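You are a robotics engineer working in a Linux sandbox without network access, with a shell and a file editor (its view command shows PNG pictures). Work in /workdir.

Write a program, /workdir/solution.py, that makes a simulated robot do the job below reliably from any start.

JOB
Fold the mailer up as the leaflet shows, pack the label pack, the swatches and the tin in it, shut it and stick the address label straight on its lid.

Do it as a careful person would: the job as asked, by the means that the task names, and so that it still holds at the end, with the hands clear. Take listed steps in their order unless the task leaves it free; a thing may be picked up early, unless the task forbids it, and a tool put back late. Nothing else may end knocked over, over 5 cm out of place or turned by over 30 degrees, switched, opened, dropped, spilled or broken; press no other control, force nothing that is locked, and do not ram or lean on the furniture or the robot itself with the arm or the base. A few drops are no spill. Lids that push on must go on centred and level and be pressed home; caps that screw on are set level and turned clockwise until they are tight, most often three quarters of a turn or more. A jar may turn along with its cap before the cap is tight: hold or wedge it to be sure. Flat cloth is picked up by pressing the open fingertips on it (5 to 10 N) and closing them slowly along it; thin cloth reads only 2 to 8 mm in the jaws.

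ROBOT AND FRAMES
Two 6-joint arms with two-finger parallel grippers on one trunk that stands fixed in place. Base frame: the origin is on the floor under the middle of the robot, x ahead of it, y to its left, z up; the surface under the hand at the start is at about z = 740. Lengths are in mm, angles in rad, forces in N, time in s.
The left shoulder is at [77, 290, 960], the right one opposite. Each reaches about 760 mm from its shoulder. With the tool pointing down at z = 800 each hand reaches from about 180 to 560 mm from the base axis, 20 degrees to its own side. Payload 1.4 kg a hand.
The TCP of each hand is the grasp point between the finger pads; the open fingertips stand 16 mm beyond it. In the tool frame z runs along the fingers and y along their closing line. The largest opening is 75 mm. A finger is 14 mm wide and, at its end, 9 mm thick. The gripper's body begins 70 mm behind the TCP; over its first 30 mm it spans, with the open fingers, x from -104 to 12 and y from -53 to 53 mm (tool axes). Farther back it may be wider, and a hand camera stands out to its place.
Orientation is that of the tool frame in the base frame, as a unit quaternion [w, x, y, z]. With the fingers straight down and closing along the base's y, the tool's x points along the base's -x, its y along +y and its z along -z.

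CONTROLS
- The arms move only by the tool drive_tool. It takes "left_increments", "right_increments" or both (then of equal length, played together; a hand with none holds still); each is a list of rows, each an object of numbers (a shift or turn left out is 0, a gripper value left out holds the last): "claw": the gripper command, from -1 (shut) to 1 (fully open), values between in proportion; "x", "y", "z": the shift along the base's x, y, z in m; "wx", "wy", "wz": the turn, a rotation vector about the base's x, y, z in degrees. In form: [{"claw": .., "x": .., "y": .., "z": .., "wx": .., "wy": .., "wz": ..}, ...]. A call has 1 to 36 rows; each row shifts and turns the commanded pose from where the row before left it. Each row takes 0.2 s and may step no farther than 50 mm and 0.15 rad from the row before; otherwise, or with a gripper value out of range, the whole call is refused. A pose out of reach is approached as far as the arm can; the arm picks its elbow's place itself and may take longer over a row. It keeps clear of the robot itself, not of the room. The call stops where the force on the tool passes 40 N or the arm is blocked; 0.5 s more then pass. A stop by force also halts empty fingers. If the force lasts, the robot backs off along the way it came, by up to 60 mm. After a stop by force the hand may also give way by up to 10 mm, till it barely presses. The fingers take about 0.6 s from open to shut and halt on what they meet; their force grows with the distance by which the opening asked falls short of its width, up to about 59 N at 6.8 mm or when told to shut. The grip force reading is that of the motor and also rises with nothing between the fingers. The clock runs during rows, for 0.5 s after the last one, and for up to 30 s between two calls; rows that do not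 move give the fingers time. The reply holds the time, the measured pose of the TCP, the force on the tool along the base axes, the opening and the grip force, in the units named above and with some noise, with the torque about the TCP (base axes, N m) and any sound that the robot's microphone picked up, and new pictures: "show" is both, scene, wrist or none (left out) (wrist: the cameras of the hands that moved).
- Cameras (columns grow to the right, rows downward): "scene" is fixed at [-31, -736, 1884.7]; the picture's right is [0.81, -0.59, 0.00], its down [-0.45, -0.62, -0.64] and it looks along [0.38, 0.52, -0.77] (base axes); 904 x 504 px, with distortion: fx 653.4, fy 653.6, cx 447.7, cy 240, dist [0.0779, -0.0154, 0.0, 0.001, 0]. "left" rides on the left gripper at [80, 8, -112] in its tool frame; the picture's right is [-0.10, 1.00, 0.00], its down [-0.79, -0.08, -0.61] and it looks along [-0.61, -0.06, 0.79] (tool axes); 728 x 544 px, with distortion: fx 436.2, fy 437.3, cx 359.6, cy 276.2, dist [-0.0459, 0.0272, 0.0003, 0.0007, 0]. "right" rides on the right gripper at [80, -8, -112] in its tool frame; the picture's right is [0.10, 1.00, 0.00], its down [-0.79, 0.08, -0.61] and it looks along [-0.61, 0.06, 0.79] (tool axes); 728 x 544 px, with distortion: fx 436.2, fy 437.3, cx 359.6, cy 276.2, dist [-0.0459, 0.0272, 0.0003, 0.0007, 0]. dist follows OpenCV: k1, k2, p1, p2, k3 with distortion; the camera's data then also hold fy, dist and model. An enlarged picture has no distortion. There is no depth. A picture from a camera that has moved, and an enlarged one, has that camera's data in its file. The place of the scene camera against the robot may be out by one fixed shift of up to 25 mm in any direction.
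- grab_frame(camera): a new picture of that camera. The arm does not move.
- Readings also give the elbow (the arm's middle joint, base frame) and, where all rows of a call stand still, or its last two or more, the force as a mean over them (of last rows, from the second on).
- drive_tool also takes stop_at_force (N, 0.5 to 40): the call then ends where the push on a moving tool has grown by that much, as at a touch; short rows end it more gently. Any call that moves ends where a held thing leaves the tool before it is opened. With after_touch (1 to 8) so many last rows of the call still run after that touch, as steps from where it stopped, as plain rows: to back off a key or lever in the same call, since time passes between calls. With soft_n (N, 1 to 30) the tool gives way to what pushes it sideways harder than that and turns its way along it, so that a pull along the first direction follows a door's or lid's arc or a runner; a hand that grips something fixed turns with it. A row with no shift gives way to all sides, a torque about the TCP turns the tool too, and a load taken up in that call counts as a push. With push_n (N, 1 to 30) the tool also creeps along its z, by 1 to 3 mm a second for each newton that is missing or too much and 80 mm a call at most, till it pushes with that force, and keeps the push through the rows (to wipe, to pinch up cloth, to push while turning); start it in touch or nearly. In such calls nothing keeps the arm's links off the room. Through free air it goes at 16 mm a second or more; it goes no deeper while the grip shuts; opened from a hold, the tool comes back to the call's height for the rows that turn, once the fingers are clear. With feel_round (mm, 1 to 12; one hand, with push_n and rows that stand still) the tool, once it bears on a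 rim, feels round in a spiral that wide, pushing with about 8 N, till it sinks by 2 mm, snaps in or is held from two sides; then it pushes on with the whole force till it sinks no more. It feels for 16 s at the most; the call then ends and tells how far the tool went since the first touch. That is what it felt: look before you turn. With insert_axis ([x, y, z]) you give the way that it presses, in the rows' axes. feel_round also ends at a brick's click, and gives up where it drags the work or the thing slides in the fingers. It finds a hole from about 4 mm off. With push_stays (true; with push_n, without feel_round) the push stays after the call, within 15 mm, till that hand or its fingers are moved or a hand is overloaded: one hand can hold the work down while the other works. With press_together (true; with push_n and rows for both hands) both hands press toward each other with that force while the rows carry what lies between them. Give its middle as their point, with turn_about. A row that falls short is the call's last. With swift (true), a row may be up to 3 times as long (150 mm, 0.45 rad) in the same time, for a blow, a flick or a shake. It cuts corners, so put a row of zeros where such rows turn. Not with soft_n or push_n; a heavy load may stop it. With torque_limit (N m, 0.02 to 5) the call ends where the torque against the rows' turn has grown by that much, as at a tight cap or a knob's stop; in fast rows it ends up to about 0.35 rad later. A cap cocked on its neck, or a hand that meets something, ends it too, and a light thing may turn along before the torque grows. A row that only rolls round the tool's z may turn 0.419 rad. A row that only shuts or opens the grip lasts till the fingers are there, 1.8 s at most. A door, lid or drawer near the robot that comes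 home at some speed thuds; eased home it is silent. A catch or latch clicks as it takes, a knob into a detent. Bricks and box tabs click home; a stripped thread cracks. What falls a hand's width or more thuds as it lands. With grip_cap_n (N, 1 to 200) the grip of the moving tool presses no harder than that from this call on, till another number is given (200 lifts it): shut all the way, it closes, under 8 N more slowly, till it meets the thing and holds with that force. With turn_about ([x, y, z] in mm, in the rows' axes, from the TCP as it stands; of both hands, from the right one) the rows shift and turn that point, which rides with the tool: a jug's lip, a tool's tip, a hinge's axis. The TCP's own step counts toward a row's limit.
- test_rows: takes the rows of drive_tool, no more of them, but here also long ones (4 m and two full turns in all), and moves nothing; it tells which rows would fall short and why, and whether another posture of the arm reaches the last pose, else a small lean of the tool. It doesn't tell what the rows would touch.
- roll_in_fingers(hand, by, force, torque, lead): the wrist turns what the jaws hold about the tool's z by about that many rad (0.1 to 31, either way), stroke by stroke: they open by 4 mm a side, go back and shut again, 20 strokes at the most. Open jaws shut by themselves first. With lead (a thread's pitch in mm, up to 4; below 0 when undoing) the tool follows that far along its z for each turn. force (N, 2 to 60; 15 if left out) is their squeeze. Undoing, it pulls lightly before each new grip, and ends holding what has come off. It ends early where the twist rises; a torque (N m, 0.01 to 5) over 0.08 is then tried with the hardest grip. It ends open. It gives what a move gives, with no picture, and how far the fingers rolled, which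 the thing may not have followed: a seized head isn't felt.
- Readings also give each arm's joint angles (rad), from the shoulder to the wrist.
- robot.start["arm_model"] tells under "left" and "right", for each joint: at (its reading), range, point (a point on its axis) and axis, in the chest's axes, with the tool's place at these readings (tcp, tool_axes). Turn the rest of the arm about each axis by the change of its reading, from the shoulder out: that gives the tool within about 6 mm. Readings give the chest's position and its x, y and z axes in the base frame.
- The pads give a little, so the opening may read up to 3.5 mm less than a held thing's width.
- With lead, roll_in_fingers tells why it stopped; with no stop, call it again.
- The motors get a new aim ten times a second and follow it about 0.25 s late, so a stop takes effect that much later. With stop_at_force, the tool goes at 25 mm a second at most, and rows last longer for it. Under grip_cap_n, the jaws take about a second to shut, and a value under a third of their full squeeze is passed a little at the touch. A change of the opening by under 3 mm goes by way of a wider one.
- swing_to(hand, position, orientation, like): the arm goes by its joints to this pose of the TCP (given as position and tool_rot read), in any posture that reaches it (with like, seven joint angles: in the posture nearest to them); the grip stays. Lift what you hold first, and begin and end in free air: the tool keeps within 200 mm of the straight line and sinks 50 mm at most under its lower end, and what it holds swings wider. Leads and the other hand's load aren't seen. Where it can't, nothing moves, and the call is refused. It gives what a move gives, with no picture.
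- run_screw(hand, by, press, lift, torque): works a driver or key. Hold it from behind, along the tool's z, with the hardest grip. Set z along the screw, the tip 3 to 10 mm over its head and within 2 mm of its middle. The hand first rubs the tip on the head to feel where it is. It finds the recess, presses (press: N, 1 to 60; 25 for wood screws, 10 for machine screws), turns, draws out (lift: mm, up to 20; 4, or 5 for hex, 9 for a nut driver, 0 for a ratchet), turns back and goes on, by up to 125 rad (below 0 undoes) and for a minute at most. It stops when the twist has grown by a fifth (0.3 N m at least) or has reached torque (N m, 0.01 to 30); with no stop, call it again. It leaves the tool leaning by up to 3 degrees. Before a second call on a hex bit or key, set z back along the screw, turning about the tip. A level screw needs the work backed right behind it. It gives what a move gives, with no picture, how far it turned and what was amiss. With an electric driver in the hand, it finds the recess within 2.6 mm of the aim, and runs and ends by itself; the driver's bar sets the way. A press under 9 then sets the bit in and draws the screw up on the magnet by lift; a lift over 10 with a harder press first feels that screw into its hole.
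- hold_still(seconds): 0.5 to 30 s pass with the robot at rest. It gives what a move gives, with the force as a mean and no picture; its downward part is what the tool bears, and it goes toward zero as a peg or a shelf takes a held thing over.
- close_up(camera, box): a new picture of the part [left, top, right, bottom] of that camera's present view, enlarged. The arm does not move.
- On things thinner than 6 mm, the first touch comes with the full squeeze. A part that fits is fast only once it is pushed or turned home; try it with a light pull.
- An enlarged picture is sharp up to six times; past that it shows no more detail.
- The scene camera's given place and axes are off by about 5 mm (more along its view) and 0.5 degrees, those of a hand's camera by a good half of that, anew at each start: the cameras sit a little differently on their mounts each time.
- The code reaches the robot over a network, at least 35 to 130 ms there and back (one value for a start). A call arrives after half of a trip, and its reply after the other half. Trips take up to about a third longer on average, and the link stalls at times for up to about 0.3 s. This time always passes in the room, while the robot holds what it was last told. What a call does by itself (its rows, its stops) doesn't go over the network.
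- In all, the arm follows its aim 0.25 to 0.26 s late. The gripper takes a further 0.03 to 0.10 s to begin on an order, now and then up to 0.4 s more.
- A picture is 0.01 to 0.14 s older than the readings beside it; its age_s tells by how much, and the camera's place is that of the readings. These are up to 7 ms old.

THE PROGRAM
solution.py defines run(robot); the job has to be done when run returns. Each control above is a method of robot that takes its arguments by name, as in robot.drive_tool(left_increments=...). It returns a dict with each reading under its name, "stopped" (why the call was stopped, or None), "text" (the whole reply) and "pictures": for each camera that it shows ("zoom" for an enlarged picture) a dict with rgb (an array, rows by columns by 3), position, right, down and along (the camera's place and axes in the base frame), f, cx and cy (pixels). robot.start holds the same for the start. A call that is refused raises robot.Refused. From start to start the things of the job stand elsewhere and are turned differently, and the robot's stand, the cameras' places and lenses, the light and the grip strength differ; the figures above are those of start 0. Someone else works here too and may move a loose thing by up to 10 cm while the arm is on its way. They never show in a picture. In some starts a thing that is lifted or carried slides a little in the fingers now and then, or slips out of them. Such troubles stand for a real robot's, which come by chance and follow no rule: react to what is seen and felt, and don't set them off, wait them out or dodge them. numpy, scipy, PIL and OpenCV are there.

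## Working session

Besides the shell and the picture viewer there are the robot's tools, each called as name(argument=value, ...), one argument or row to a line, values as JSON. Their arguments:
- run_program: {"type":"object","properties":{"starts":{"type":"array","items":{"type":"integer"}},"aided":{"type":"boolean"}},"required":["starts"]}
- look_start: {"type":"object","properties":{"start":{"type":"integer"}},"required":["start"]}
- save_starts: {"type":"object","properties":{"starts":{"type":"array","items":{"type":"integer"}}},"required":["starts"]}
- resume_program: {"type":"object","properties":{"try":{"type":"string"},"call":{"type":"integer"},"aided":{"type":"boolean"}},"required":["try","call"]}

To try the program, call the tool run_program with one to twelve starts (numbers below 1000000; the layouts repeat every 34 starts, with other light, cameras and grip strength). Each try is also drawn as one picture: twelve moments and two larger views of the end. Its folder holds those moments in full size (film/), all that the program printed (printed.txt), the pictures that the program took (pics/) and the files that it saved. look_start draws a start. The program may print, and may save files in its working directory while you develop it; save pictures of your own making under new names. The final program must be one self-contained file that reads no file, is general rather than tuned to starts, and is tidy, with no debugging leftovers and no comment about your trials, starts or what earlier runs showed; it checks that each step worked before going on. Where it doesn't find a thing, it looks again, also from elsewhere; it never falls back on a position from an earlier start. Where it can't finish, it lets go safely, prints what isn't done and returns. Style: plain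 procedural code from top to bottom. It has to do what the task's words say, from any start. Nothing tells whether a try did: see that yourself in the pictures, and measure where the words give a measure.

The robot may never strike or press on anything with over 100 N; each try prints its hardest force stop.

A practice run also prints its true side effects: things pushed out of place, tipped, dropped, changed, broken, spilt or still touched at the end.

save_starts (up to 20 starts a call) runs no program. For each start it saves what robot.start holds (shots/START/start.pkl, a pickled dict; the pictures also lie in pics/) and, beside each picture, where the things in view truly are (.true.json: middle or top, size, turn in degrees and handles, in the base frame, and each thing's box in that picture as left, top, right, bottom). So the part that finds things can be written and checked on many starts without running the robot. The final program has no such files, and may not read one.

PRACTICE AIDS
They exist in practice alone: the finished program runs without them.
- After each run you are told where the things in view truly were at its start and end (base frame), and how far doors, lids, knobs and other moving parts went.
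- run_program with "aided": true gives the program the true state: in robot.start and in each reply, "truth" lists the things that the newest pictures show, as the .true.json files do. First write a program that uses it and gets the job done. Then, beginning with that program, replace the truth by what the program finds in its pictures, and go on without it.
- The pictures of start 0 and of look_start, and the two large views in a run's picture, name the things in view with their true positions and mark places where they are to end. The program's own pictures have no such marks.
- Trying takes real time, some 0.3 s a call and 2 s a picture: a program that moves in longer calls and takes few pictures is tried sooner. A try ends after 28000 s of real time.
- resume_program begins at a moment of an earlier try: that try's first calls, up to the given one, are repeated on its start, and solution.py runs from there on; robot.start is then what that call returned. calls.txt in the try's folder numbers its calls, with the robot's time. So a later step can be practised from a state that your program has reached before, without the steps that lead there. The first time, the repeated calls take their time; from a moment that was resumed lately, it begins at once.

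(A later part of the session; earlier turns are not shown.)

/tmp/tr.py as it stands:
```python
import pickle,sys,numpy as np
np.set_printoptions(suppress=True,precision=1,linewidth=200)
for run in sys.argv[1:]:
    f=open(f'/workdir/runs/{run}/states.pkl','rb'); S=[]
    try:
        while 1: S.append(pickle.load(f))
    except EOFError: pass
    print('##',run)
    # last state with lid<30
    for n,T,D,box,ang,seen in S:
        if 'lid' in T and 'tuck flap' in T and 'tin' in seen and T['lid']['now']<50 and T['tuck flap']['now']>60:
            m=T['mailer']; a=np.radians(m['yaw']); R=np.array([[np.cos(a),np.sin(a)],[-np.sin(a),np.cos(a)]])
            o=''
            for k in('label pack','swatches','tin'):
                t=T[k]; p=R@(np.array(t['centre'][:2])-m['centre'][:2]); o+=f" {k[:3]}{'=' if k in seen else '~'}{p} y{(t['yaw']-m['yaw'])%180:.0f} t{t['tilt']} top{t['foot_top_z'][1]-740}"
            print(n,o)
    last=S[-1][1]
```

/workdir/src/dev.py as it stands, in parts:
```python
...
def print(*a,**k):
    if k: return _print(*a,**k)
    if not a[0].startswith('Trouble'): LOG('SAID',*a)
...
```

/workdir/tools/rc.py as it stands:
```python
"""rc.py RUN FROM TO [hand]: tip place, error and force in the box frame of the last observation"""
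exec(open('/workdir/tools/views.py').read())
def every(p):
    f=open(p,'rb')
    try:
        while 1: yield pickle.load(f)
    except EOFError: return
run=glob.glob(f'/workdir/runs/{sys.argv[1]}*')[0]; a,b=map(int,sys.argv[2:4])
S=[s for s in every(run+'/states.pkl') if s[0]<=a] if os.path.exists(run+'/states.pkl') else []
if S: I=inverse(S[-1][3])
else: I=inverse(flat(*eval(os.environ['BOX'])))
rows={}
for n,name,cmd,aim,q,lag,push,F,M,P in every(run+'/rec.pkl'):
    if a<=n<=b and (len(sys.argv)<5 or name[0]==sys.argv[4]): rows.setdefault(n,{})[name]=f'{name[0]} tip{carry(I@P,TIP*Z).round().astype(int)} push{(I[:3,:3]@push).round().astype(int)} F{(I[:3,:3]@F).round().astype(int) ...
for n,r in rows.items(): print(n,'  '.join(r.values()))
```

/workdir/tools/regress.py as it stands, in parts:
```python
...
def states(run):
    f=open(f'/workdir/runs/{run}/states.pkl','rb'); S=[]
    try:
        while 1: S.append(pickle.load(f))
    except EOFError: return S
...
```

run_program(
  starts=[55,67,110,98,77,69],
  aided=true,
)

```text
start 55: the program ran to its end; ended at 1169 s after 690 calls; force stops 0; side effects: none; picture: runs/098_start55/film.png
truly, at the start (base frame, mm): mailer middle [453.0, -36.0, 741.0], turned -27.0 degrees; label pack middle [420.0, 344.0, 748.0], turned -108.0 degrees; mailer inside top [455.0, -33.0, 743.0], turned -27.0 degrees; swatches middle [306.0, 323.0, 748.0], turned 169.0 degrees; tin middle [442.0, -384.0, 748.0], turned 9.0 degrees; address label middle [616.0, -412.0, 815.0], turned -58.0 degrees; mailer left front ear middle [305.0, -61.0, 741.0], turned to -0.0 degrees (shut 90.0, open 0.0); mailer front wall middle [412.0, -117.0, 741.0], turned to 0.0 degrees (shut 90.0, open 0.0); mailer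 left inner wall middle [276.0, 54.0, 741.0], turned to 0.0 degrees (shut 90.0, open 0.0); mailer left outer wall middle [337.0, 23.0, 741.0], turned to -0.0 degrees (shut 90.0, open 0.0); mailer left wall top middle [306.0, 38.0, 741.0], turned to -0.0 degrees (shut 90.0, open 0.0); mailer left back ear middle [386.0, 98.0, 741.0], turned to 0.0 degrees (shut 90.0, open 0.0); mailer right front ear middle [521.0, -171.0, 741.0], turned to -0.0 degrees (shut 90.0, open 0.0); mailer left lid wing middle [437.0, 174.0, 741.0], turned to 0.0 degrees (shut 90.0, open 0.0); mailer back wall middle [494.0, 45.0, 741.0], turned to -0.0 degrees (shut 90.0, open 0.0); mailer right outer wall middle [569.0, -95.0, 741.0], turned to -0.0 degrees (shut 90.0, open 0.0)
truly, at the end (base frame, mm): mailer middle [423.0, -19.0, 741.0], turned -75.0 degrees; address label middle [432.0, -42.0, 804.0], turned -75.0 degrees; mailer right wall top middle [448.0, -111.0, 805.0], turned to 76.9 degrees (shut 90.0, open 0.0); mailer right front ear middle [416.0, -120.0, 772.0], turned to 89.5 degrees (shut 90.0, open 0.0); mailer left wall top middle [398.0, 72.0, 805.0], turned to 74.0 degrees (shut 90.0, open 0.0); mailer right outer wall middle [449.0, -114.0, 773.0], turned to 89.8 degrees (shut 90.0, open 0.0); mailer right lid wing middle [447.0, -104.0, 779.0], turned to 88.1 degrees (shut 90.0, open 0.0); mailer right inner wall middle [447.0, -108.0, 775.0], turned to 103.2 degrees (shut 90.0, open 0.0); mailer left outer wall middle [397.0, 76.0, 773.0], turned to 89.8 degrees (shut 90.0, open 0.0); mailer left inner wall middle [398.0, 69.0, 775.0], turned to 106.0 degrees (shut 90.0, open 0.0); mailer front wall middle [365.0, -35.0, 773.0], turned to 89.4 degrees (shut 90.0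, open 0.0); mailer tuck flap middle [371.0, -33.0, 772.0], turned to 95.0 degrees (shut 90.0, open 0.0); mailer lid middle [423.0, -19.0, 802.0], turned to 91.2 degrees (shut 90.0, open 0.0); mailer back wall middle [479.0, -4.0, 773.0], turned to 91.2 degrees (shut 90.0, open 0.0); label feeder middle [642.0, -396.0, 777.0], turned -58.0 degrees; leaflet middle [763.0, 263.0, 873.0], turned -78.0 degrees
truly, parts that move: mailer left front ear turns from 90 (shut) to 0 (open) degrees: -0 at the start, -58.8 to 172 on the way, 89.5 at the end; mailer front wall turns from 90 (shut) to 0 (open) degrees: 0 at the start, 0 to 156.4 on the way, 89.4 at the end; mailer left inner wall turns from 90 (shut) to 0 (open) degrees: 0 at the start, -0.2 to 135.3 on the way, 106 at the end; mailer left outer wall turns from 90 (shut) to 0 (open) degrees: -0 at the start, -0.2 to 90.5 on the way, 89.8 at the end; mailer left wall top turns from 90 (shut) to 0 (open) degrees: -0 at the start, -0 to 80.6 on the way, 74 at the end; mailer left back ear turns from 90 (shut) to 0 (open) degrees: 0 at the start, 0 to 172 on the way, 89.5 at the end; mailer right front ear turns from 90 (shut) to 0 (open) degrees: -0 at the start, -58.8 to 168.1 on the way, 89.5 at the end; mailer left lid wing turns from 90 (shut) to 0 (open) degrees: 0 at the start, -4.9 to 89.6 on the way, 88.1 at the end

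start 67: the program ran to its end; ended at 1309 s after 763 calls; force stops 0; side effects: none; picture: runs/098_start67/film.png
truly, at the start (base frame, mm): mailer middle [515.0, -77.0, 741.0], turned 156.0 degrees; label pack middle [358.0, 139.0, 748.0], turned -5.0 degrees; mailer inside top [514.0, -80.0, 743.0], turned 156.0 degrees; swatches middle [410.0, 262.0, 748.0], turned 118.0 degrees; tin middle [281.0, -281.0, 748.0], turned -92.0 degrees; address label middle [552.0, -441.0, 815.0], turned -97.0 degrees; mailer right lid wing middle [340.0, -195.0, 741.0], turned to 0.0 degrees (shut 90.0, open 0.0); mailer right inner wall middle [334.0, 5.0, 741.0], turned to 0.0 degrees (shut 90.0, open 0.0); mailer right back ear middle [368.0, -108.0, 741.0], turned to 0.0 degrees (shut 90.0, open 0.0); mailer lid middle [441.0, -240.0, 741.0], turned to -0.0 degrees (shut 90.0, open 0.0); mailer right wall top middle [365.0, -9.0, 741.0], turned to 0.0 degrees (shut 90.0, open 0.0); mailer tuck flap middle [406.0, -318.0, 741.0], turned to -0.0 degrees (shut 90.0, open 0.0); mailer right front ear middle [441.0, 54.0, 741.0], turned to -0.0 degrees (shut 90.0, open 0.0); mailer right outer wall middle [397.0, -23.0, 741.0], turned to -0.0 degrees (shut 90.0, open 0.0); mailer back wall middle [478.0, -159.0, 741.0], turned to -0.0 degrees (shut 90.0, open 0.0); mailer left lid wing middle [542.0, -286.0, 741.0], turned to 0.0 degrees (shut 90.0, open 0.0)
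truly, at the end (base frame, mm): mailer middle [427.0, -21.0, 741.0], turned -74.0 degrees; address label middle [446.0, -40.0, 804.0], turned -75.0 degrees; mailer right wall top middle [453.0, -112.0, 805.0], turned to 76.1 degrees (shut 90.0, open 0.0); mailer right front ear middle [418.0, -122.0, 775.0], turned to 89.7 degrees (shut 90.0, open 0.0); mailer left wall top middle [400.0, 71.0, 805.0], turned to 76.9 degrees (shut 90.0, open 0.0); mailer right outer wall middle [454.0, -115.0, 773.0], turned to 89.7 degrees (shut 90.0, open 0.0); mailer right inner wall middle [452.0, -108.0, 775.0], turned to 103.1 degrees (shut 90.0, open 0.0); mailer left outer wall middle [399.0, 74.0, 773.0], turned to 89.7 degrees (shut 90.0, open 0.0); mailer right lid wing middle [458.0, -102.0, 779.0], turned to 89.0 degrees (shut 90.0, open 0.0); mailer left front ear middle [365.0, 61.0, 775.0], turned to 89.8 degrees (shut 90.0, open 0.0); mailer left inner wall middle [401.0, 67.0, 775.0], turned to 102.3 degrees (shut 90.0, open 0.0); mailer left back ear middle [435.0, 81.0, 774.0], turned to 89.5 degrees (shut 90.0, open 0.0); mailer right back ear middle [487.0, -102.0, 774.0], turned to 89.5 degrees (shut 90.0, open 0.0); mailer front wall middle [366.0, -38.0, 773.0], turned to 83.1 degrees (shut 90.0, open 0.0); mailer tuck flap middle [382.0, -33.0, 772.0], turned to 94.7 degrees (shut 90.0, open 0.0); mailer lid middle [434.0, -18.0, 802.0], turned to 97.8 degrees (shut 90.0, open 0.0)
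truly, parts that move: mailer right lid wing turns from 90 (shut) to 0 (open) degrees: 0 at the start, -2.1 to 90.1 on the way, 89 at the end; mailer right inner wall turns from 90 (shut) to 0 (open) degrees: 0 at the start, 0 to 129.1 on the way, 103.1 at the end; mailer right back ear turns from 90 (shut) to 0 (open) degrees: 0 at the start, 0 to 172 on the way, 89.5 at the end; mailer lid turns from 90 (shut) to 0 (open) degrees: -0 at the start, -9.1 to 99.2 on the way, 97.8 at the end; mailer right wall top turns from 90 (shut) to 0 (open) degrees: 0 at the start, -1 to 80.6 on the way, 76.1 at the end; mailer tuck flap turns from 90 (shut) to 0 (open) degrees: -0 at the start, -0.2 to 166.4 on the way, 94.7 at the end; mailer right front ear turns from 90 (shut) to 0 (open) degrees: -0 at the start, -63.1 to 170 on the way, 89.7 at the end; mailer right outer wall turns from 90 (shut) to 0 (open) degrees: -0 at the start, -0.2 to 90.5 on the way, 89.7 at the end

start 110: the program ran to its end; ended at 1201 s after 727 calls; force stops 0; side effects: none; picture: runs/098_start110/film.png
truly, at the start (base frame, mm): mailer middle [421.0, -64.0, 741.0], turned -151.0 degrees; label pack middle [375.0, 299.0, 748.0], turned -24.0 degrees; mailer inside top [423.0, -68.0, 743.0], turned -151.0 degrees; tin middle [386.0, -478.0, 748.0], turned -133.0 degrees; address label middle [575.0, -426.0, 815.0], turned -95.0 degrees; mailer front wall middle [377.0, 15.0, 741.0], turned to 0.0 degrees (shut 90.0, open 0.0); mailer right front ear middle [272.0, -45.0, 741.0], turned to -0.0 degrees (shut 90.0, open 0.0); mailer left front ear middle [484.0, 73.0, 741.0], turned to -0.0 degrees (shut 90.0, open 0.0); mailer right back ear middle [358.0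, -201.0, 741.0], turned to 0.0 degrees (shut 90.0, open 0.0); mailer right wall top middle [277.0, -144.0, 741.0], turned to 0.0 degrees (shut 90.0, open 0.0); mailer right lid wing middle [412.0, -275.0, 741.0], turned to 0.0 degrees (shut 90.0, open 0.0); mailer right outer wall middle [307.0, -127.0, 741.0], turned to -0.0 degrees (shut 90.0, open 0.0); mailer right inner wall middle [247.0, -161.0, 741.0], turned to 0.0 degrees (shut 90.0, open 0.0); mailer left outer wall middle [535.0, -1.0, 741.0], turned to -0.0 degrees (shut 90.0, open 0.0); mailer back wall middle [465.0, -143.0, 741.0], turned to -0.0 degrees (shut 90.0, open 0.0); mailer lid middle [508.0, -221.0, 741.0], turned to -0.0 degrees (shut 90.0, open 0.0)
truly, at the end (base frame, mm): mailer middle [373.0, -56.0, 741.0], turned -73.0 degrees; swatches middle [388.0, -50.0, 751.0], turned -163.0 degrees; address label middle [381.0, -78.0, 812.0], turned -74.0 degrees; mailer right wall top middle [401.0, -147.0, 805.0], turned to 79.7 degrees (shut 90.0, open 0.0); mailer right lid wing middle [396.0, -140.0, 787.0], turned to 88.9 degrees (shut 90.0, open 0.0); mailer right outer wall middle [401.0, -150.0, 773.0], turned to 89.6 degrees (shut 90.0, open 0.0); mailer right inner wall middle [399.0, -143.0, 775.0], turned to 99.6 degrees (shut 90.0, open 0.0); mailer right back ear middle [431.0, -137.0, 771.0], turned to 89.5 degrees (shut 90.0, open 0.0); mailer tuck flap middle [319.0, -72.0, 788.0], turned to 95.3 degrees (shut 90.0, open 0.0); mailer lid middle [374.0, -55.0, 810.0], turned to 83.5 degrees (shut 90.0, open 0.0); mailer front wall middle [316.0, -73.0, 773.0], turned to 89.1 degrees (shut 90.0, open 0.0); mailer left wall top middle [345.0, 35.0, 805.0], turned to 80.0 degrees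 (shut 90.0, open 0.0); mailer left outer wall middle [344.0, 39.0, 773.0], turned to 89.6 degrees (shut 90.0, open 0.0); mailer left lid wing middle [346.0, 27.0, 787.0], turned to 88.9 degrees (shut 90.0, open 0.0); mailer left inner wall middle [346.0, 32.0, 775.0], turned to 99.2 degrees (shut 90.0, open 0.0); mailer back wall middle [429.0, -39.0, 773.0], turned to 90.8 degrees (shut 90.0, open 0.0)
truly, parts that move: mailer front wall turns from 90 (shut) to 0 (open) degrees: 0 at the start, 0 to 156.8 on the way, 89.1 at the end; mailer right front ear turns from 90 (shut) to 0 (open) degrees: -0 at the start, -61.2 to 172 on the way, 89.5 at the end; mailer left front ear turns from 90 (shut) to 0 (open) degrees: -0 at the start, -59.3 to 171.9 on the way, 89.5 at the end; mailer right back ear turns from 90 (shut) to 0 (open) degrees: 0 at the start, 0 to 172 on the way, 89.5 at the end; mailer right wall top turns from 90 (shut) to 0 (open) degrees: 0 at the start, -0.4 to 82.9 on the way, 79.7 at the end; mailer right lid wing turns from 90 (shut) to 0 (open) degrees: 0 at the start, -4 to 89.2 on the way, 88.9 at the end; mailer right outer wall turns from 90 (shut) to 0 (open) degrees: -0 at the start, -0.2 to 90.5 on the way, 89.6 at the end; mailer right inner wall turns from 90 (shut) to 0 (open) degrees: 0 at the start, 0 to 133.5 on the way, 99.6 at the end

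start 98: the program ran to its end; ended at 816 s after 403 calls; force stops 7, the hardest at 42 N; side effects: none; picture: runs/098_start98/film.png
truly, at the start (base frame, mm): mailer middle [466.0, -32.0, 741.0], turned 9.0 degrees; label pack middle [253.0, 518.0, 748.0], turned 10.0 degrees; mailer inside top [465.0, -28.0, 743.0], turned 9.0 degrees; swatches middle [242.0, 392.0, 748.0], turned -77.0 degrees; tin middle [322.0, -301.0, 748.0], turned 101.0 degrees; address label middle [476.0, -290.0, 815.0], turned -90.0 degrees; mailer left wall top middle [303.0, -56.0, 741.0], turned to 0.0 degrees (shut 90.0, open 0.0); mailer left outer wall middle [337.0, -51.0, 741.0], turned to -0.0 degrees (shut 90.0, open 0.0); mailer left front ear middle [359.0, -138.0, 741.0], turned to -0.0 degrees (shut 90.0, open 0.0); mailer left inner wall middle [269.0, -61.0, 741.0], turned to 0.0 degrees (shut 90.0, open 0.0); mailer tuck flap middle [427.0, 230.0, 741.0], turned to -0.0 degrees (shut 90.0, open 0.0); mailer left lid wing middle [330.0, 130.0, 741.0], turned to 0.0 degrees (shut 90.0, open 0.0); mailer lid middle [439.0, 146.0, 741.0], turned to -0.0 degrees (shut 90.0, open 0.0); mailer left back ear middle [333.0, 38.0, 741.0], turned to 0.0 degrees (shut 90.0, open 0.0); mailer front wall middle [479.0, -121.0, 741.0], turned to 0.0 degrees (shut 90.0, open 0.0); mailer back wall middle [453.0, 58.0, 741.0], turned to -0.0 degrees (shut 90.0, open 0.0)
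truly, at the end (base frame, mm): mailer middle [410.0, -29.0, 742.0], turned -95.0 degrees; label pack middle [334.0, 491.0, 748.0], turned 60.0 degrees; mailer inside top [414.0, -30.0, 743.0], turned -95.0 degrees; swatches middle [444.0, 433.0, 748.0], turned 19.0 degrees; tin middle [322.0, -301.0, 748.0], turned 101.0 degrees; address label middle [476.0, -290.0, 815.0], turned -90.0 degrees; mailer right inner wall middle [394.0, -228.0, 743.0], turned to 0.6 degrees (shut 90.0, open 0.0); mailer right front ear middle [328.0, -141.0, 771.0], turned to -27.6 degrees (shut 90.0, open 0.0); mailer right wall top middle [397.0, -194.0, 742.0], turned to 0.7 degrees (shut 90.0, open 0.0); label feeder middle [507.0, -290.0, 777.0], turned -90.0 degrees; mailer right outer wall middle [399.0, -159.0, 742.0], turned to 0.4 degrees (shut 90.0, open 0.0); mailer left inner wall middle [426.0, 169.0, 742.0], turned to -0.1 degrees (shut 90.0, open 0.0); mailer left front ear middle [345.0, 94.0, 771.0], turned to -30.9 degrees (shut 90.0, open 0.0); mailer left wall top middle [423.0, 135.0, 742.0], turned to -0.1 degrees (shut 90.0, open 0.0); mailer right back ear middle [489.0, -157.0, 742.0], turned to 1.2 degrees (shut 90.0, open 0.0); mailer left outer wall middle [420.0, 100.0, 742.0], turned to 0.1 degrees (shut 90.0, open 0.0)
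truly, parts that move: mailer left wall top turns from 90 (shut) to 0 (open) degrees: 0 at the start, -0.1 to 0 on the way, -0.1 at the end; mailer left outer wall turns from 90 (shut) to 0 (open) degrees: -0 at the start, -0 to 0.5 on the way, 0.1 at the end; mailer left front ear turns from 90 (shut) to 0 (open) degrees: -0 at the start, -63.2 to 0.2 on the way, -30.9 at the end; mailer left inner wall turns from 90 (shut) to 0 (open) degrees: 0 at the start, -0.2 to 0 on the way, -0.1 at the end; mailer tuck flap turns from 90 (shut) to 0 (open) degrees: -0 at the start, -0 to 0.5 on the way, 0.4 at the end; mailer left lid wing turns from 90 (shut) to 0 (open) degrees: 0 at the start, 0 to 0.4 on the way, 0.4 at the end; mailer lid turns from 90 (shut) to 0 (open) degrees: -0 at the start, -0 to -0 on the way, -0 at the end; mailer left back ear turns from 90 (shut) to 0 (open) degrees: 0 at the start, 0 to 0.3 on the way, 0.1 at the end

start 77: the program ran to its end; ended at 1220 s after 714 calls; force stops 0; side effects: none; picture: runs/098_start77/film.png
truly, at the start (base frame, mm): mailer middle [429.0, 28.0, 741.0], turned 112.0 degrees; label pack middle [492.0, 328.0, 748.0], turned 41.0 degrees; mailer inside top [425.0, 27.0, 743.0], turned 112.0 degrees; swatches middle [393.0, 389.0, 748.0], turned 68.0 degrees; tin middle [267.0, -252.0, 748.0], turned -166.0 degrees; address label middle [394.0, -382.0, 815.0], turned -94.0 degrees; mailer left lid wing middle [305.0, -142.0, 741.0], turned to 0.0 degrees (shut 90.0, open 0.0); mailer lid middle [263.0, -40.0, 741.0], turned to -0.0 degrees (shut 90.0, open 0.0); mailer back wall middle [345.0, -6.0, 741.0], turned to -0.0 degrees (shut 90.0, open 0.0); mailer left back ear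 middle [393.0, -118.0, 741.0], turned to 0.0 degrees (shut 90.0, open 0.0); mailer tuck flap middle [185.0, -73.0, 741.0], turned to -0.0 degrees (shut 90.0, open 0.0); mailer left outer wall middle [479.0, -92.0, 741.0], turned to -0.0 degrees (shut 90.0, open 0.0); mailer right back ear middle [300.0, 106.0, 741.0], turned to 0.0 degrees (shut 90.0, open 0.0); mailer right lid wing middle [221.0, 61.0, 741.0], turned to 0.0 degrees (shut 90.0, open 0.0); mailer left wall top middle [492.0, -124.0, 741.0], turned to 0.0 degrees (shut 90.0, open 0.0); mailer right wall top middle [366.0, 181.0, 741.0], turned to 0.0 degrees (shut 90.0, open 0.0)
truly, at the end (base frame, mm): mailer middle [435.0, -22.0, 741.0], turned -75.0 degrees; address label middle [439.0, -39.0, 804.0], turned -75.0 degrees; label feeder middle [425.0, -384.0, 777.0], turned -94.0 degrees; mailer right wall top middle [460.0, -114.0, 805.0], turned to 80.2 degrees (shut 90.0, open 0.0); mailer right front ear middle [428.0, -122.0, 772.0], turned to 89.5 degrees (shut 90.0, open 0.0); mailer left wall top middle [411.0, 70.0, 805.0], turned to 76.4 degrees (shut 90.0, open 0.0); mailer right outer wall middle [461.0, -117.0, 773.0], turned to 89.6 degrees (shut 90.0, open 0.0); mailer right lid wing middle [459.0, -106.0, 779.0], turned to 89.0 degrees (shut 90.0, open 0.0); mailer right inner wall middle [459.0, -110.0, 775.0], turned to 99.1 degrees (shut 90.0, open 0.0); mailer left outer wall middle [410.0, 73.0, 773.0], turned to 89.7 degrees (shut 90.0, open 0.0); mailer left inner wall middle [412.0, 67.0, 775.0], turned to 103.1 degrees (shut 90.0, open 0.0); mailer right back ear middle [491.0, -105.0, 771.0], turned to 89.5 degrees (shut 90.0, open 0.0); mailer front wall middle [378.0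, -37.0, 773.0], turned to 89.3 degrees (shut 90.0, open 0.0); mailer tuck flap middle [383.0, -36.0, 772.0], turned to 91.3 degrees (shut 90.0, open 0.0); mailer lid middle [436.0, -21.0, 802.0], turned to 91.6 degrees (shut 90.0, open 0.0); mailer back wall middle [492.0, -7.0, 773.0], turned to 90.6 degrees (shut 90.0, open 0.0)
truly, parts that move: mailer left lid wing turns from 90 (shut) to 0 (open) degrees: 0 at the start, -2.7 to 90.7 on the way, 88.7 at the end; mailer lid turns from 90 (shut) to 0 (open) degrees: -0 at the start, -9.3 to 95.9 on the way, 91.6 at the end; mailer back wall turns from 90 (shut) to 0 (open) degrees: -0 at the start, -0.2 to 92.3 on the way, 90.6 at the end; mailer left back ear turns from 90 (shut) to 0 (open) degrees: 0 at the start, 0 to 168.6 on the way, 89.5 at the end; mailer tuck flap turns from 90 (shut) to 0 (open) degrees: -0 at the start, -0.2 to 157.4 on the way, 91.3 at the end; mailer left outer wall turns from 90 (shut) to 0 (open) degrees: -0 at the start, -0.1 to 90.5 on the way, 89.7 at the end; mailer right back ear turns from 90 (shut) to 0 (open) degrees: 0 at the start, 0 to 172 on the way, 89.5 at the end; mailer right lid wing turns from 90 (shut) to 0 (open) degrees: 0 at the start, -2.5 to 98.1 on the way, 89 at the end

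start 69: the program ran to its end; ended at 1312 s after 802 calls; force stops 1, the hardest at 40 N; side effects: none; picture: runs/098_start69/film.png
truly, at the start (base frame, mm): mailer middle [365.0, -107.0, 741.0], turned -114.0 degrees; label pack middle [576.0, 150.0, 748.0], turned 25.0 degrees; mailer inside top [369.0, -109.0, 743.0], turned -114.0 degrees; swatches middle [352.0, 240.0, 748.0], turned -102.0 degrees; tin middle [427.0, -458.0, 748.0], turned 49.0 degrees; address label middle [593.0, -404.0, 815.0], turned -112.0 degrees; mailer right outer wall middle [312.0, -226.0, 741.0], turned to -0.0 degrees (shut 90.0, open 0.0); mailer right wall top middle [298.0, -257.0, 741.0], turned to 0.0 degrees (shut 90.0, open 0.0); mailer left front ear middle [334.0, 40.0, 741.0], turned to -0.0 degrees (shut 90.0, open 0.0); mailer right back ear middle [397.0, -254.0, 741.0], turned to 0.0 degrees (shut 90.0, open 0.0); mailer right inner wall middle [283.0, -289.0, 741.0], turned to 0.0 degrees (shut 90.0, open 0.0); mailer right front ear middle [234.0, -181.0, 741.0], turned to -0.0 degrees (shut 90.0, open 0.0); mailer front wall middle [283.0, -70.0, 741.0], turned to 0.0 degrees (shut 90.0, open 0.0); mailer back wall middle [448.0, -145.0, 741.0], turned to -0.0 degrees (shut 90.0, open 0.0); mailer left outer wall middle [419.0, 11.0, 741.0], turned to -0.0 degrees (shut 90.0, open 0.0); mailer right lid wing middle [484.0, -282.0, 741.0], turned to 0.0 degrees (shut 90.0, open 0.0)
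truly, at the end (base frame, mm): mailer middle [433.0, -15.0, 741.0], turned -74.0 degrees; address label middle [446.0, -28.0, 804.0], turned -75.0 degrees; mailer right wall top middle [459.0, -106.0, 805.0], turned to 80.3 degrees (shut 90.0, open 0.0); mailer right front ear middle [427.0, -115.0, 772.0], turned to 89.5 degrees (shut 90.0, open 0.0); mailer left wall top middle [408.0, 77.0, 805.0], turned to 79.4 degrees (shut 90.0, open 0.0); mailer right outer wall middle [460.0, -110.0, 773.0], turned to 89.6 degrees (shut 90.0, open 0.0); mailer right inner wall middle [458.0, -103.0, 775.0], turned to 99.0 degrees (shut 90.0, open 0.0); mailer right lid wing middle [462.0, -98.0, 779.0], turned to 89.0 degrees (shut 90.0, open 0.0); mailer left outer wall middle [407.0, 80.0, 773.0], turned to 89.7 degrees (shut 90.0, open 0.0); mailer left inner wall middle [409.0, 74.0, 775.0], turned to 100.9 degrees (shut 90.0, open 0.0); mailer right back ear middle [492.0, -97.0, 773.0], turned to 89.5 degrees (shut 90.0, open 0.0); mailer front wall middle [376.0, -31.0, 773.0], turned to 89.2 degrees (shut 90.0, open 0.0); mailer tuck flap middle [381.0, -29.0, 772.0], turned to 84.2 degrees (shut 90.0, open 0.0); mailer lid middle [438.0, -14.0, 802.0], turned to 95.0 degrees (shut 90.0, open 0.0); label feeder middle [621.0, -416.0, 777.0], turned -112.0 degrees; mailer back wall middle [492.0, 2.0, 773.0], turned to 87.3 degrees (shut 90.0, open 0.0)
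truly, parts that move: mailer right outer wall turns from 90 (shut) to 0 (open) degrees: -0 at the start, -0.1 to 90.4 on the way, 89.6 at the end; mailer right wall top turns from 90 (shut) to 0 (open) degrees: 0 at the start, -0.8 to 83.2 on the way, 80.3 at the end; mailer left front ear turns from 90 (shut) to 0 (open) degrees: -0 at the start, -59.8 to 171.6 on the way, 89.5 at the end; mailer right back ear turns from 90 (shut) to 0 (open) degrees: 0 at the start, 0 to 172 on the way, 89.5 at the end; mailer right inner wall turns from 90 (shut) to 0 (open) degrees: 0 at the start, -0.4 to 136.1 on the way, 99 at the end; mailer right front ear turns from 90 (shut) to 0 (open) degrees: -0 at the start, -62 to 172 on the way, 89.5 at the end; mailer front wall turns from 90 (shut) to 0 (open) degrees: 0 at the start, 0 to 157 on the way, 89.2 at the end; mailer back wall turns from 90 (shut) to 0 (open) degrees: -0 at the start, -0.1 to 92.3 on the way, 87.3 at the end
```

```bash
cd /workdir; ./ov 098 'truly|more' | cut -c1-140
```

```text
## 55 (layout 21)
   [46 64s] survey 21 edge 244 first [400. -25.] 0 0 second [385. -20.] -94 [0, 1, 1, 1]
   [116 218s] more164 r:tip[ 58.5 -13.9 17.4] err[-3.5 -7.9 -5.2] F[-1. -8.4 20.9] w0 F=156 lfe=-59 rfe=-59 box=[408, -27, 741],0,t0
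   [429 776s]  truly True [-39.3  4.  11. ]
   [451 807s]  truly True [ 3.5 10.2 11. ]
   [472 839s]  truly True [54.3 -4.2 11. ]
   [499 872s] more 1.5 r:tip[ 19.  58.7 220.8] err[ 1.  4.2 -2.2] F[-1.4 8.  1. ] w0 F=89 B=84 L=1 T=22 lfe~90 lbe=90 lO=90 lP=80 lI=100 lW=
   [660 1123s] final label 0.83 [3.2 6.5 0.1] -0.1
   [685 1162s] final label 0.91 [ 4.5 4.6 -0. ] -0.1
   [689 1166s] SAID The mailer is folded, packed, shut and labelled.
   [690 1166s] END F=89 B=91 L=91 T=95 lP=74 lW~88 rP=77 rW=88 box=[423, -19, 741],-75,t0
    label-goal [ 4.5  2.7 64. ] 0.0 [61. 66.]
## 67 (layout 33)
   [46 64s] survey 20 edge 244 first [400. 25.] 180 0 second [385. -20.] -94 [56, 2, 2, 8]
   [159 282s] more163 l:tip[-58.4 -15.3 18.2] err[ 3.6 -9.2 -4.4] F[ 1.5 -8.1 21.7] w0 F=157 lfe=-60 rfe=-63 rW~1 box=[403, 29, 741],179,t0
   [480 848s]  truly True [-41.1  1.6 11. ]
   [504 881s]  truly True [ 2.6 12.1 11. ]
   [527 916s]  truly True [57. 1. 11.]
   [542 934s] more 1.5 r:tip[ 20.4 62.8 220.6] err[ 2.4 5.2 -2.5] F[-2.  8.8 0.5] w0 F=90 B=84 T=26 lfe~90 lbe=90 lO=90 lP=81 lI=98 lW=4 rfe
   [544 935s] more 3 r:tip[ 21.1 54.9 218.9] err[ 3.1 -2.6 -4.2] F[-1.7 7.4 -0.3] w0 F=90 B=84 T=32 lfe~90 lbe=90 lO=90 lP=81 lI=98 lW=4 rfe
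   [700 1188s] final label 0.82 [2.1 8.8 2.8] -0.6
   [758 1298s] final label 0.69 [-9.2 6.8 15.2] -2.0
   [762 1302s] SAID The mailer is folded, packed, shut and labelled.
   [763 1302s] END F=83 B~84 L=98 T=95 lP=77 lW~89 rP=76 rW=89 box=[427, -21, 741],-74,t0
    label-goal [ 4.5  5.5 64. ] -1.0 [62. 66.]
## 69 (layout 1)
   [46 62s] survey 19 edge 192 first [400. 25.] 180 0 second [385. -40.] -94 [2, 2, 1, 3]
   [142 250s] TROUBLE pinch_front () stopped in row 2 (left hand): 40 N (the reading
   [170 324s] more161 l:tip[-57. -17.3 18.8] err[ 5. -11.3 -3.9] F[ 2.4 -8.5 22.1] w0 F=157 lfe=-60 rfe=-62 box=[406, 29, 741],-177,t0
   [509 893s]  truly True [-39.5  7.9 11. ]
   [535 926s]  truly True [ 3.1 18.2 11. ]
   [561 961s]  truly False [458.2 66.1  8. ]
   [567 966s] inside tin None
   [599 1007s]  truly True [57.2 -1. 11. ]
   [624 1038s] more 1.5 r:tip[ 17.8 60.9 221. ] err[-0.2 5.8 -2.1] F[-2.3 8.7 1.8] w0 F=89 B=84 L=1 T=26 lfe~90 lbe=90 lO=90 lP=83 lI=96 lW=
   [626 1039s] more 3 r:tip[ 18.  53.6 219. ] err[-0. -1.5 -4. ] F[-1.2 8. -0.5] w0 F=89 B=84 L=1 T=31 lfe~90 lbe=90 lO=90 lP=83 lI=96 lW=3 
   [772 1265s] final label 0.82 [ 1.8 3.3 -5.7] -0.5
   [797 1304s] final label 0.82 [-2.2 6. -0.7] -0.8
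   [801 1308s] SAID The mailer is folded, packed, shut and labelled.
   [802 1308s] END F=89 B=87 L=95 T=84 lP=79 lW~88 rP=80 rW=89 box=[433, -15, 741],-74,t0
    label-goal [-4.3  3.8 64. ] -1.0 [62. 66.]
## 77 (layout 9)
   [46 65s] survey 20 edge 192 first [400. 25.] 180 0 second [385. 40.] -94 [3, 3, 4, 3]
   [141 253s] more165 l:tip[-56.4 -14.9 16.7] err[ 5.6 -8.9 -5.9] F[ 2.1 -8. 20.6] w0 F=157 lfe=-60 lW~1 rfe=-64 box=[407, 30, 741],178,t0
   [466 839s]  truly True [-40.3  8.6 11. ]
   [490 876s]  truly True [ 2.5 14.1 11. ]
   [514 909s]  truly True [55.  0.9 11. ]
   [529 926s] more 1.5 r:tip[ 17.9 57. 221.4] err[-0.1 0.7 -1.7] F[-2.  6.7 0.9] w0 F=90 B=84 L=1 T=27 lfe~90 lbe=90 lO=90 lP=81 lI=98 lW=3 
   [684 1172s] final label 0.84 [-0.3 -0.8 -2.2] -0.2
   [709 1212s] final label 0.84 [ 1.7 -0.3 -4.9] -0.3
   [713 1216s] SAID The mailer is folded, packed, shut and labelled.
   [714 1216s] END F=89 B=91 L=92 T=91 lP=76 lW~89 rP=80 rW=89 box=[435, -22, 741],-75,t0
    label-goal [-1.8 -1.8 64. ] 0.0 [62. 66.]
## 98 (layout 30)
   [46 64s] survey 21 edge 196 first [370. 55.] 0 25 second [405. -30.] -94 [6, 5, 3, 4]
   [156 277s] more165 r:tip[ 60.2 -14.1 17. ] err[-1.8 -8.1 -5.7] F[-3.6 -8.7 22.6] w0 F=157 lfe=-63 rfe=-58 box=[377, 50, 741],0,t0
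   [219 385s] TROUBLE pinch_side (1,) it could not go on
   [275 483s] TROUBLE pinch_side (1,) stopped in row 3 (right hand): 42 N (the readin
   [323 579s] TROUBLE pinch_side (1,) stopped in row 3 (right hand): 42 N (the readin
   [337 622s] TROUBLE pinch_side (1,) stopped in row 3 (right hand): 42 N (the readin
   [351 664s] TROUBLE pinch_side (1,) stopped in row 3 (right hand): 42 N (the readin
   [365 705s] TROUBLE pinch_side (1,) stopped in row 3 (right hand): 42 N (the readin
   [379 748s] TROUBLE pinch_side (1,) stopped in row 3 (right hand): 42 N (the readin
   [393 789s] TROUBLE pinch_side (1,) stopped in row 3 (right hand): 42 N (the readin
   [400 797s] SAID Giving up: could not raise the right side flap. Not done: fold the mailer, pack it, shut it, stick the address label on.
   [403 816s] END F~156 rP=1 box=[410, -29, 742],-95,t0
## 110 (layout 8)
   [46 62s] survey 19 edge 196 first [385. 25.] 180 0 second [385. -70.] -100 [2, 1, 2, 2]
   [107 196s] more163 l:tip[-56.5 -16.  17.4] err[ 5.5 -10.  -5.2] F[ 2.6 -8.8 21.6] w0 F=157 lfe=-59 lW~1 rfe=-61 box=[386, 35, 741],179,t0
   [441 766s]  truly True [-48.8 -9.9 11. ]
   [478 816s]  truly True [ 1. 9. 11.]
   [503 854s]  truly True [54. -1. 11.]
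   [518 870s] more 1.5 r:tip[ 18.9 61.1 220.3] err[ 0.9 3.3 -2.7] F[-0.8 7.4 1.6] w0 F~89 B=84 L=1 T=19 lfe=90 lbe=90 lO=90 lP=82 lI=97 lW=4
   [671 1100s] final label 0.91 [2.2 1.4 0.2] -0.2
   [722 1193s] final label 0.91 [2.6 1.1 0.2] -0.2
   [726 1198s] SAID The mailer is folded, packed, shut and labelled.
   [727 1198s] END F=89 B=91 L=84 T=95 lP=80 lW=89 rP=80 rW=89 box=[373, -56, 741],-73,t0
    label-goal [ 4. -0. 72.] -1.0 [66. 77.]
```

```bash
cd /workdir; ./sl 098_start110 490 730 200 's/ [lr][fb]e.\S+| [lr][OIP].\S+| F[=~]\S+//g; s/l:tip\[[^]]*\] err\[[^]]*\] F\[[^]]*\] //; s/ +/ /g; s/\[ /[/g' | grep -E "==>|truly|pressed|\] 0 |\] 34|\] 20|squeezed|SAID"; python3 /tmp/tr.py 098_start110; python3 - <<'E'
import pickle,numpy as np
f=open('/workdir/runs/098_start110/states.pkl','rb'); S=[]
try:
    while 1: S.append(pickle.load(f))
except EOFError: pass
for n,T,D,box,ang,seen in S[-14:]:
    m=T['mailer']; a=np.radians(m['yaw']); R=np.array([[np.cos(a),np.sin(a)],[-np.sin(a),np.cos(a)]]); o=''
    for k in('label pack','swatches','tin'):
        if k in seen: t=T[k]; p=R@(np.array(t['centre'][:2])-m['centre'][:2]); o+=f" {k[:3]}{p.round()} y{(t['yaw']-m['yaw'])%180:.0f} t{t['tilt']} top{t['foot_top_z'][1]-740}"
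    print(n,o)
E
```

```text
[503 854s] truly True [54. -1. 11.]
[507 857s] ==> (390,2,-91) sh0.84
[528 879s] squeezed w2 r:tip[17.4 66. 156.2] err[-0.6 -7.5 6.9] F[-0.4 1. 4.4] w12 B=84 L=3 T=156 lW=-1 rW=-1 box=[375, 3, 747],-90,t6
[534 889s] ==> (376,-0,-93) sh0.87 lid:-3 tuck:94 w-:-3 w+:-3
[549 913s] ==> (377,-1,-93) sh0.88 lid:-3 w-:34 w+:35
[574 943s] ==> (375,-1,-94) sh0.78 lid:42 w-:86 w+:88
[582 959s] 34 r:tip[9.2 -17.9 113.2] err[2.7 -0.9 2.4] F[-1.1 0.7 2.6] w25 B=84 L=62 T=120 lW=88 rW=88 box=[379, 0, 741],-93,t0
[584 962s] 20 r:tip[8. -22. 92.9] err[1.5 4.3 1.7] F[-0.4 -0.5 4.8] w26 B=84 L=73 T=125 lW=88 rW=88 box=[382, 1, 741],-93,t0
[586 965s] 0 r:tip[8.3 -35.7 72.6] err[1.8 10.3 4.3] F[2.1 -2.5 6.7] w54 B=84 L=90 T=91 lW=89 rW=89 box=[380, 1, 741],-93,t0
[588 966s] pressed r:tip[9.6 -34.3 70.8] err[3.1 11.7 5.4] F[1.7 -4.7 17. ] w53 B=84 L=91 T=90 lW~89 rW=89 box=[380, 1, 741],-93,t0
[594 982s] ==> (377,-2,-94) sh0.84 lid:97!87 tuck:79!90
[605 1002s] ==> (430,-11,-74) sh0.85 lid:86 tuck:94
[663 1090s] ==> (429,-9,-76) sh0.85 lid:90 tuck:94!89
[675 1105s] ==> (429,-9,-76) sh0.84 tuck:94!89
[688 1128s] ==> (413,-22,-75) sh0.86 front:93!89 lid:89 tuck:84!91
[701 1154s] ==> (387,-43,-75) sh0.85 lid:87 tuck:80!92
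[714 1180s] ==> (370,-58,-74) sh0.84 lid:85 tuck:84!95
[726 1198s] ==> (370,-58,-73) sh0.83 lid:85 tuck:84!95
[726 1198s] SAID The mailer is folded, packed, shut and labelled.
## 098_start110
534  lab=[-58.4 -12.1] y95 t0 top19.0 swa=[ 0.5 10. ] y90 t0 top20.0 tin=[53.7  6.8] y77 t0 top20.0
549  lab=[-57.4 -13. ] y95 t0 top19.0 swa=[1.5 9.1] y90 t0 top20.0 tin=[53.7  6.8] y77 t0 top20.0
574  lab=[-58.2 -16.1] y94 t0 top19.0 swa=[0.7 6. ] y89 t0 top20.0 tin=[53.   0.8] y76 t0 top20.0
457  lab[-48. -10.] y91 t0 top19.0 tin[481.  -3.] y137 t0 top17.0
482  lab[-58. -10.] y94 t0 top19.0 swa[1. 9.] y89 t0 top20.0 tin[481.  -3.] y137 t0 top17.0
507  lab[-59.  -9.] y94 t0 top19.0 swa[ 1. 10.] y89 t0 top20.0 tin[54. -1.] y76 t0 top20.0
534  lab[-58. -12.] y95 t0 top19.0 swa[ 0. 10.] y90 t0 top20.0 tin[54.  7.] y77 t0 top20.0
549  lab[-57. -13.] y95 t0 top19.0 swa[2. 9.] y90 t0 top20.0 tin[54.  7.] y77 t0 top20.0
574  lab[-58. -16.] y94 t0 top19.0 swa[1. 6.] y89 t0 top20.0 tin[53.  1.] y76 t0 top20.0
594  lab[-59. -16.] y94 t0 top19.0 swa[1. 6.] y90 t0 top20.0
605  swa[1. 6.] y90 t0 top20.0 tin[55.  2.] y76 t0 top20.0
663  swa[1. 8.] y90 t0 top20.0
675  swa[1. 8.] y90 t0 top20.0
688  swa[0. 9.] y90 t0 top20.0
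701  swa[-0. 14.] y91 t0 top20.0
714  swa[-1. 16.] y90 t0 top20.0
726  swa[-1. 16.] y90 t0 top20.0
```

```bash
cd /workdir; for s in 55 67 69 77 110; do echo "# $s"; grep -B1 -A1 "\] in  [lr]:tip\[[^l]*$" runs/098_start$s/log.txt >/dev/null; grep -E -B2 "truly" runs/098_start$s/log.txt | grep -v '^--' | sed -E 's/ [lr][fb]e.\S+| [lr][OIPW].\S+| F[=~]\S+//g; s/ +/ /g; s/\[ /[/g' | cut -c1-150 | head -6; done; grep park runs/098_start110/log.txt;  python3 -W ignore tools/rc.py 098_start110 420 441 l
```

```text
# 55
[410 746s] ==> (387,1,-90) sh0.82 i-:95!100
[426 772s] in l:tip[-43.1 9.4 10.4] err[-1.1 -4.6 -0.8] F[1.6 1.1 0.4] w44 B=84 box=[397, 5, 741],-91,t0
[429 776s] truly True [-39.3 4. 11. ]
[433 782s] ==> (388,7,-93) sh0.79 i-:95!100
[448 804s] in l:tip[6.5 16.1 13.1] err[5.5 2.1 1.9] F[2.9 1.8 -0.5] w41 B=84 box=[395, 10, 741],-93,t0
[451 807s] truly True [3.5 10.2 11. ]
# 67
[462 819s] ==> (381,-2,-90) sh0.75 i+:95!99
[477 845s] in l:tip[-41.7 10.5 12.3] err[0.3 -3.5 1.1] F[0.4 -0.2 2.4] w44 B=84 box=[389, -3, 741],-92,t0
[480 848s] truly True [-41.1 1.6 11. ]
[484 854s] ==> (385,3,-91) sh0.84 i+:95!99
[501 878s] in l:tip[4.1 12.5 8.7] err[3.1 -1.5 -2.5] F[3.4 0.9 -0.6] w41 B=84 box=[388, 0, 741],-92,t0
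[504 881s] truly True [2.6 12.1 11. ]
# 69
[490 868s] ==> (386,-4,-91) sh0.83
[506 889s] in l:tip[-44. 9.3 10.8] err[-2. -4.7 -0.4] F[1.1 0.4 1.3] w44 B=84 L=-1 box=[395, -2, 741],-92,t0
[509 893s] truly True [-39.5 7.9 11. ]
[513 898s] ==> (385,3,-93) sh0.82
[532 923s] in l:tip[7.8 18. 15.9] err[6.8 4. 4.7] F[3.9 1.8 0.8] w41 B=84 L~-1 box=[395, 3, 741],-93,t0
[535 926s] truly True [3.1 18.2 11. ]
# 77
[445 810s] ==> (381,3,-90) sh0.85
[463 836s] in l:tip[-43.9 10.9 10.6] err[-1.9 -3.1 -0.6] F[0.9 0.3 0.4] w44 B=84 box=[389, 1, 741],-91,t0
[466 839s] truly True [-40.3 8.6 11. ]
[470 845s] ==> (381,10,-91) sh0.89
[487 872s] in l:tip[5.2 14.4 11.4] err[4.2 0.4 0.2] F[2.9 1.7 -0.5] w41 B=84 box=[388, 6, 741],-92,t0
[490 876s] truly True [2.5 14.1 11. ]
# 110
[420 741s] ==> (386,3,-90) sh0.81
[438 763s] in l:tip[-44.9 6.8 20.9] err[-2.9 -7.2 9.7] F[1.3 -2.1 8.6] w44 B=84 box=[405, 2, 741],-91,t0
[441 766s] truly True [-48.8 -9.9 11. ]
[457 788s] ==> (386,-1,-90) sh0.82
[475 812s] in l:tip[1.5 11.8 7.9] err[0.5 -2.2 -3.3] F[2.6 2. -0.8] w41 B=84 box=[389, 3, 741],-90,t0
[478 816s] truly True [1. 9. 11.]
421 l tip[-305  -51   69] push[0 0 0] F[0 0 1] w74.7
422 l tip[-307  -45   71] push[0 0 0] F[0 0 1] w74.7
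424 l tip[-293  -13   30] push[0 0 0] F[-1 -2  1] w74.7
425 l tip[-293   -6   32] push[0 0 0] F[-1  2 -2] w74.7
426 l tip[-292  -10   33] push[0 0 0] F[-2  1 -1] w74.7
427 l tip[-292  -14    6] push[0 0 0] F[ 0 -1  0] w51.0
428 l tip[-292   -3   37] push[0 0 0] F[ 0 -1  0] w43.8
429 l tip[-291   -6  110] push[0 0 0] F[ 0  0 -2] w43.8
430 l tip[-292  -10  109] push[0 0 0] F[0 0 0] w43.8
431 l tip[-281  -48  112] push[0 0 0] F[-1  2  0] w43.8
432 l tip[-44  -7  75] push[0 0 0] F[-1  0  1] w43.8
433 l tip[-40  -2  74] push[0 0 0] F[ 1  2 -1] w43.8
434 l tip[-41  -4  74] push[0 0 0] F[ 0  0 -3] w43.8
435 l tip[-43  -5  76] push[0 0 0] F[-1  0 -2] w43.8
436 l tip[-40  -3  79] push[0 0 0] F[ 0  0 -2] w43.8
437 l tip[-45   7  21] push[0 0 0] F[ 1 -2  9] w43.8
439 l tip[-41  12  34] push[0 0 0] F[ 0 -1 -2] w52.1
440 l tip[-40   0 117] push[0 0 0] F[-1  0 -1] w52.1
```

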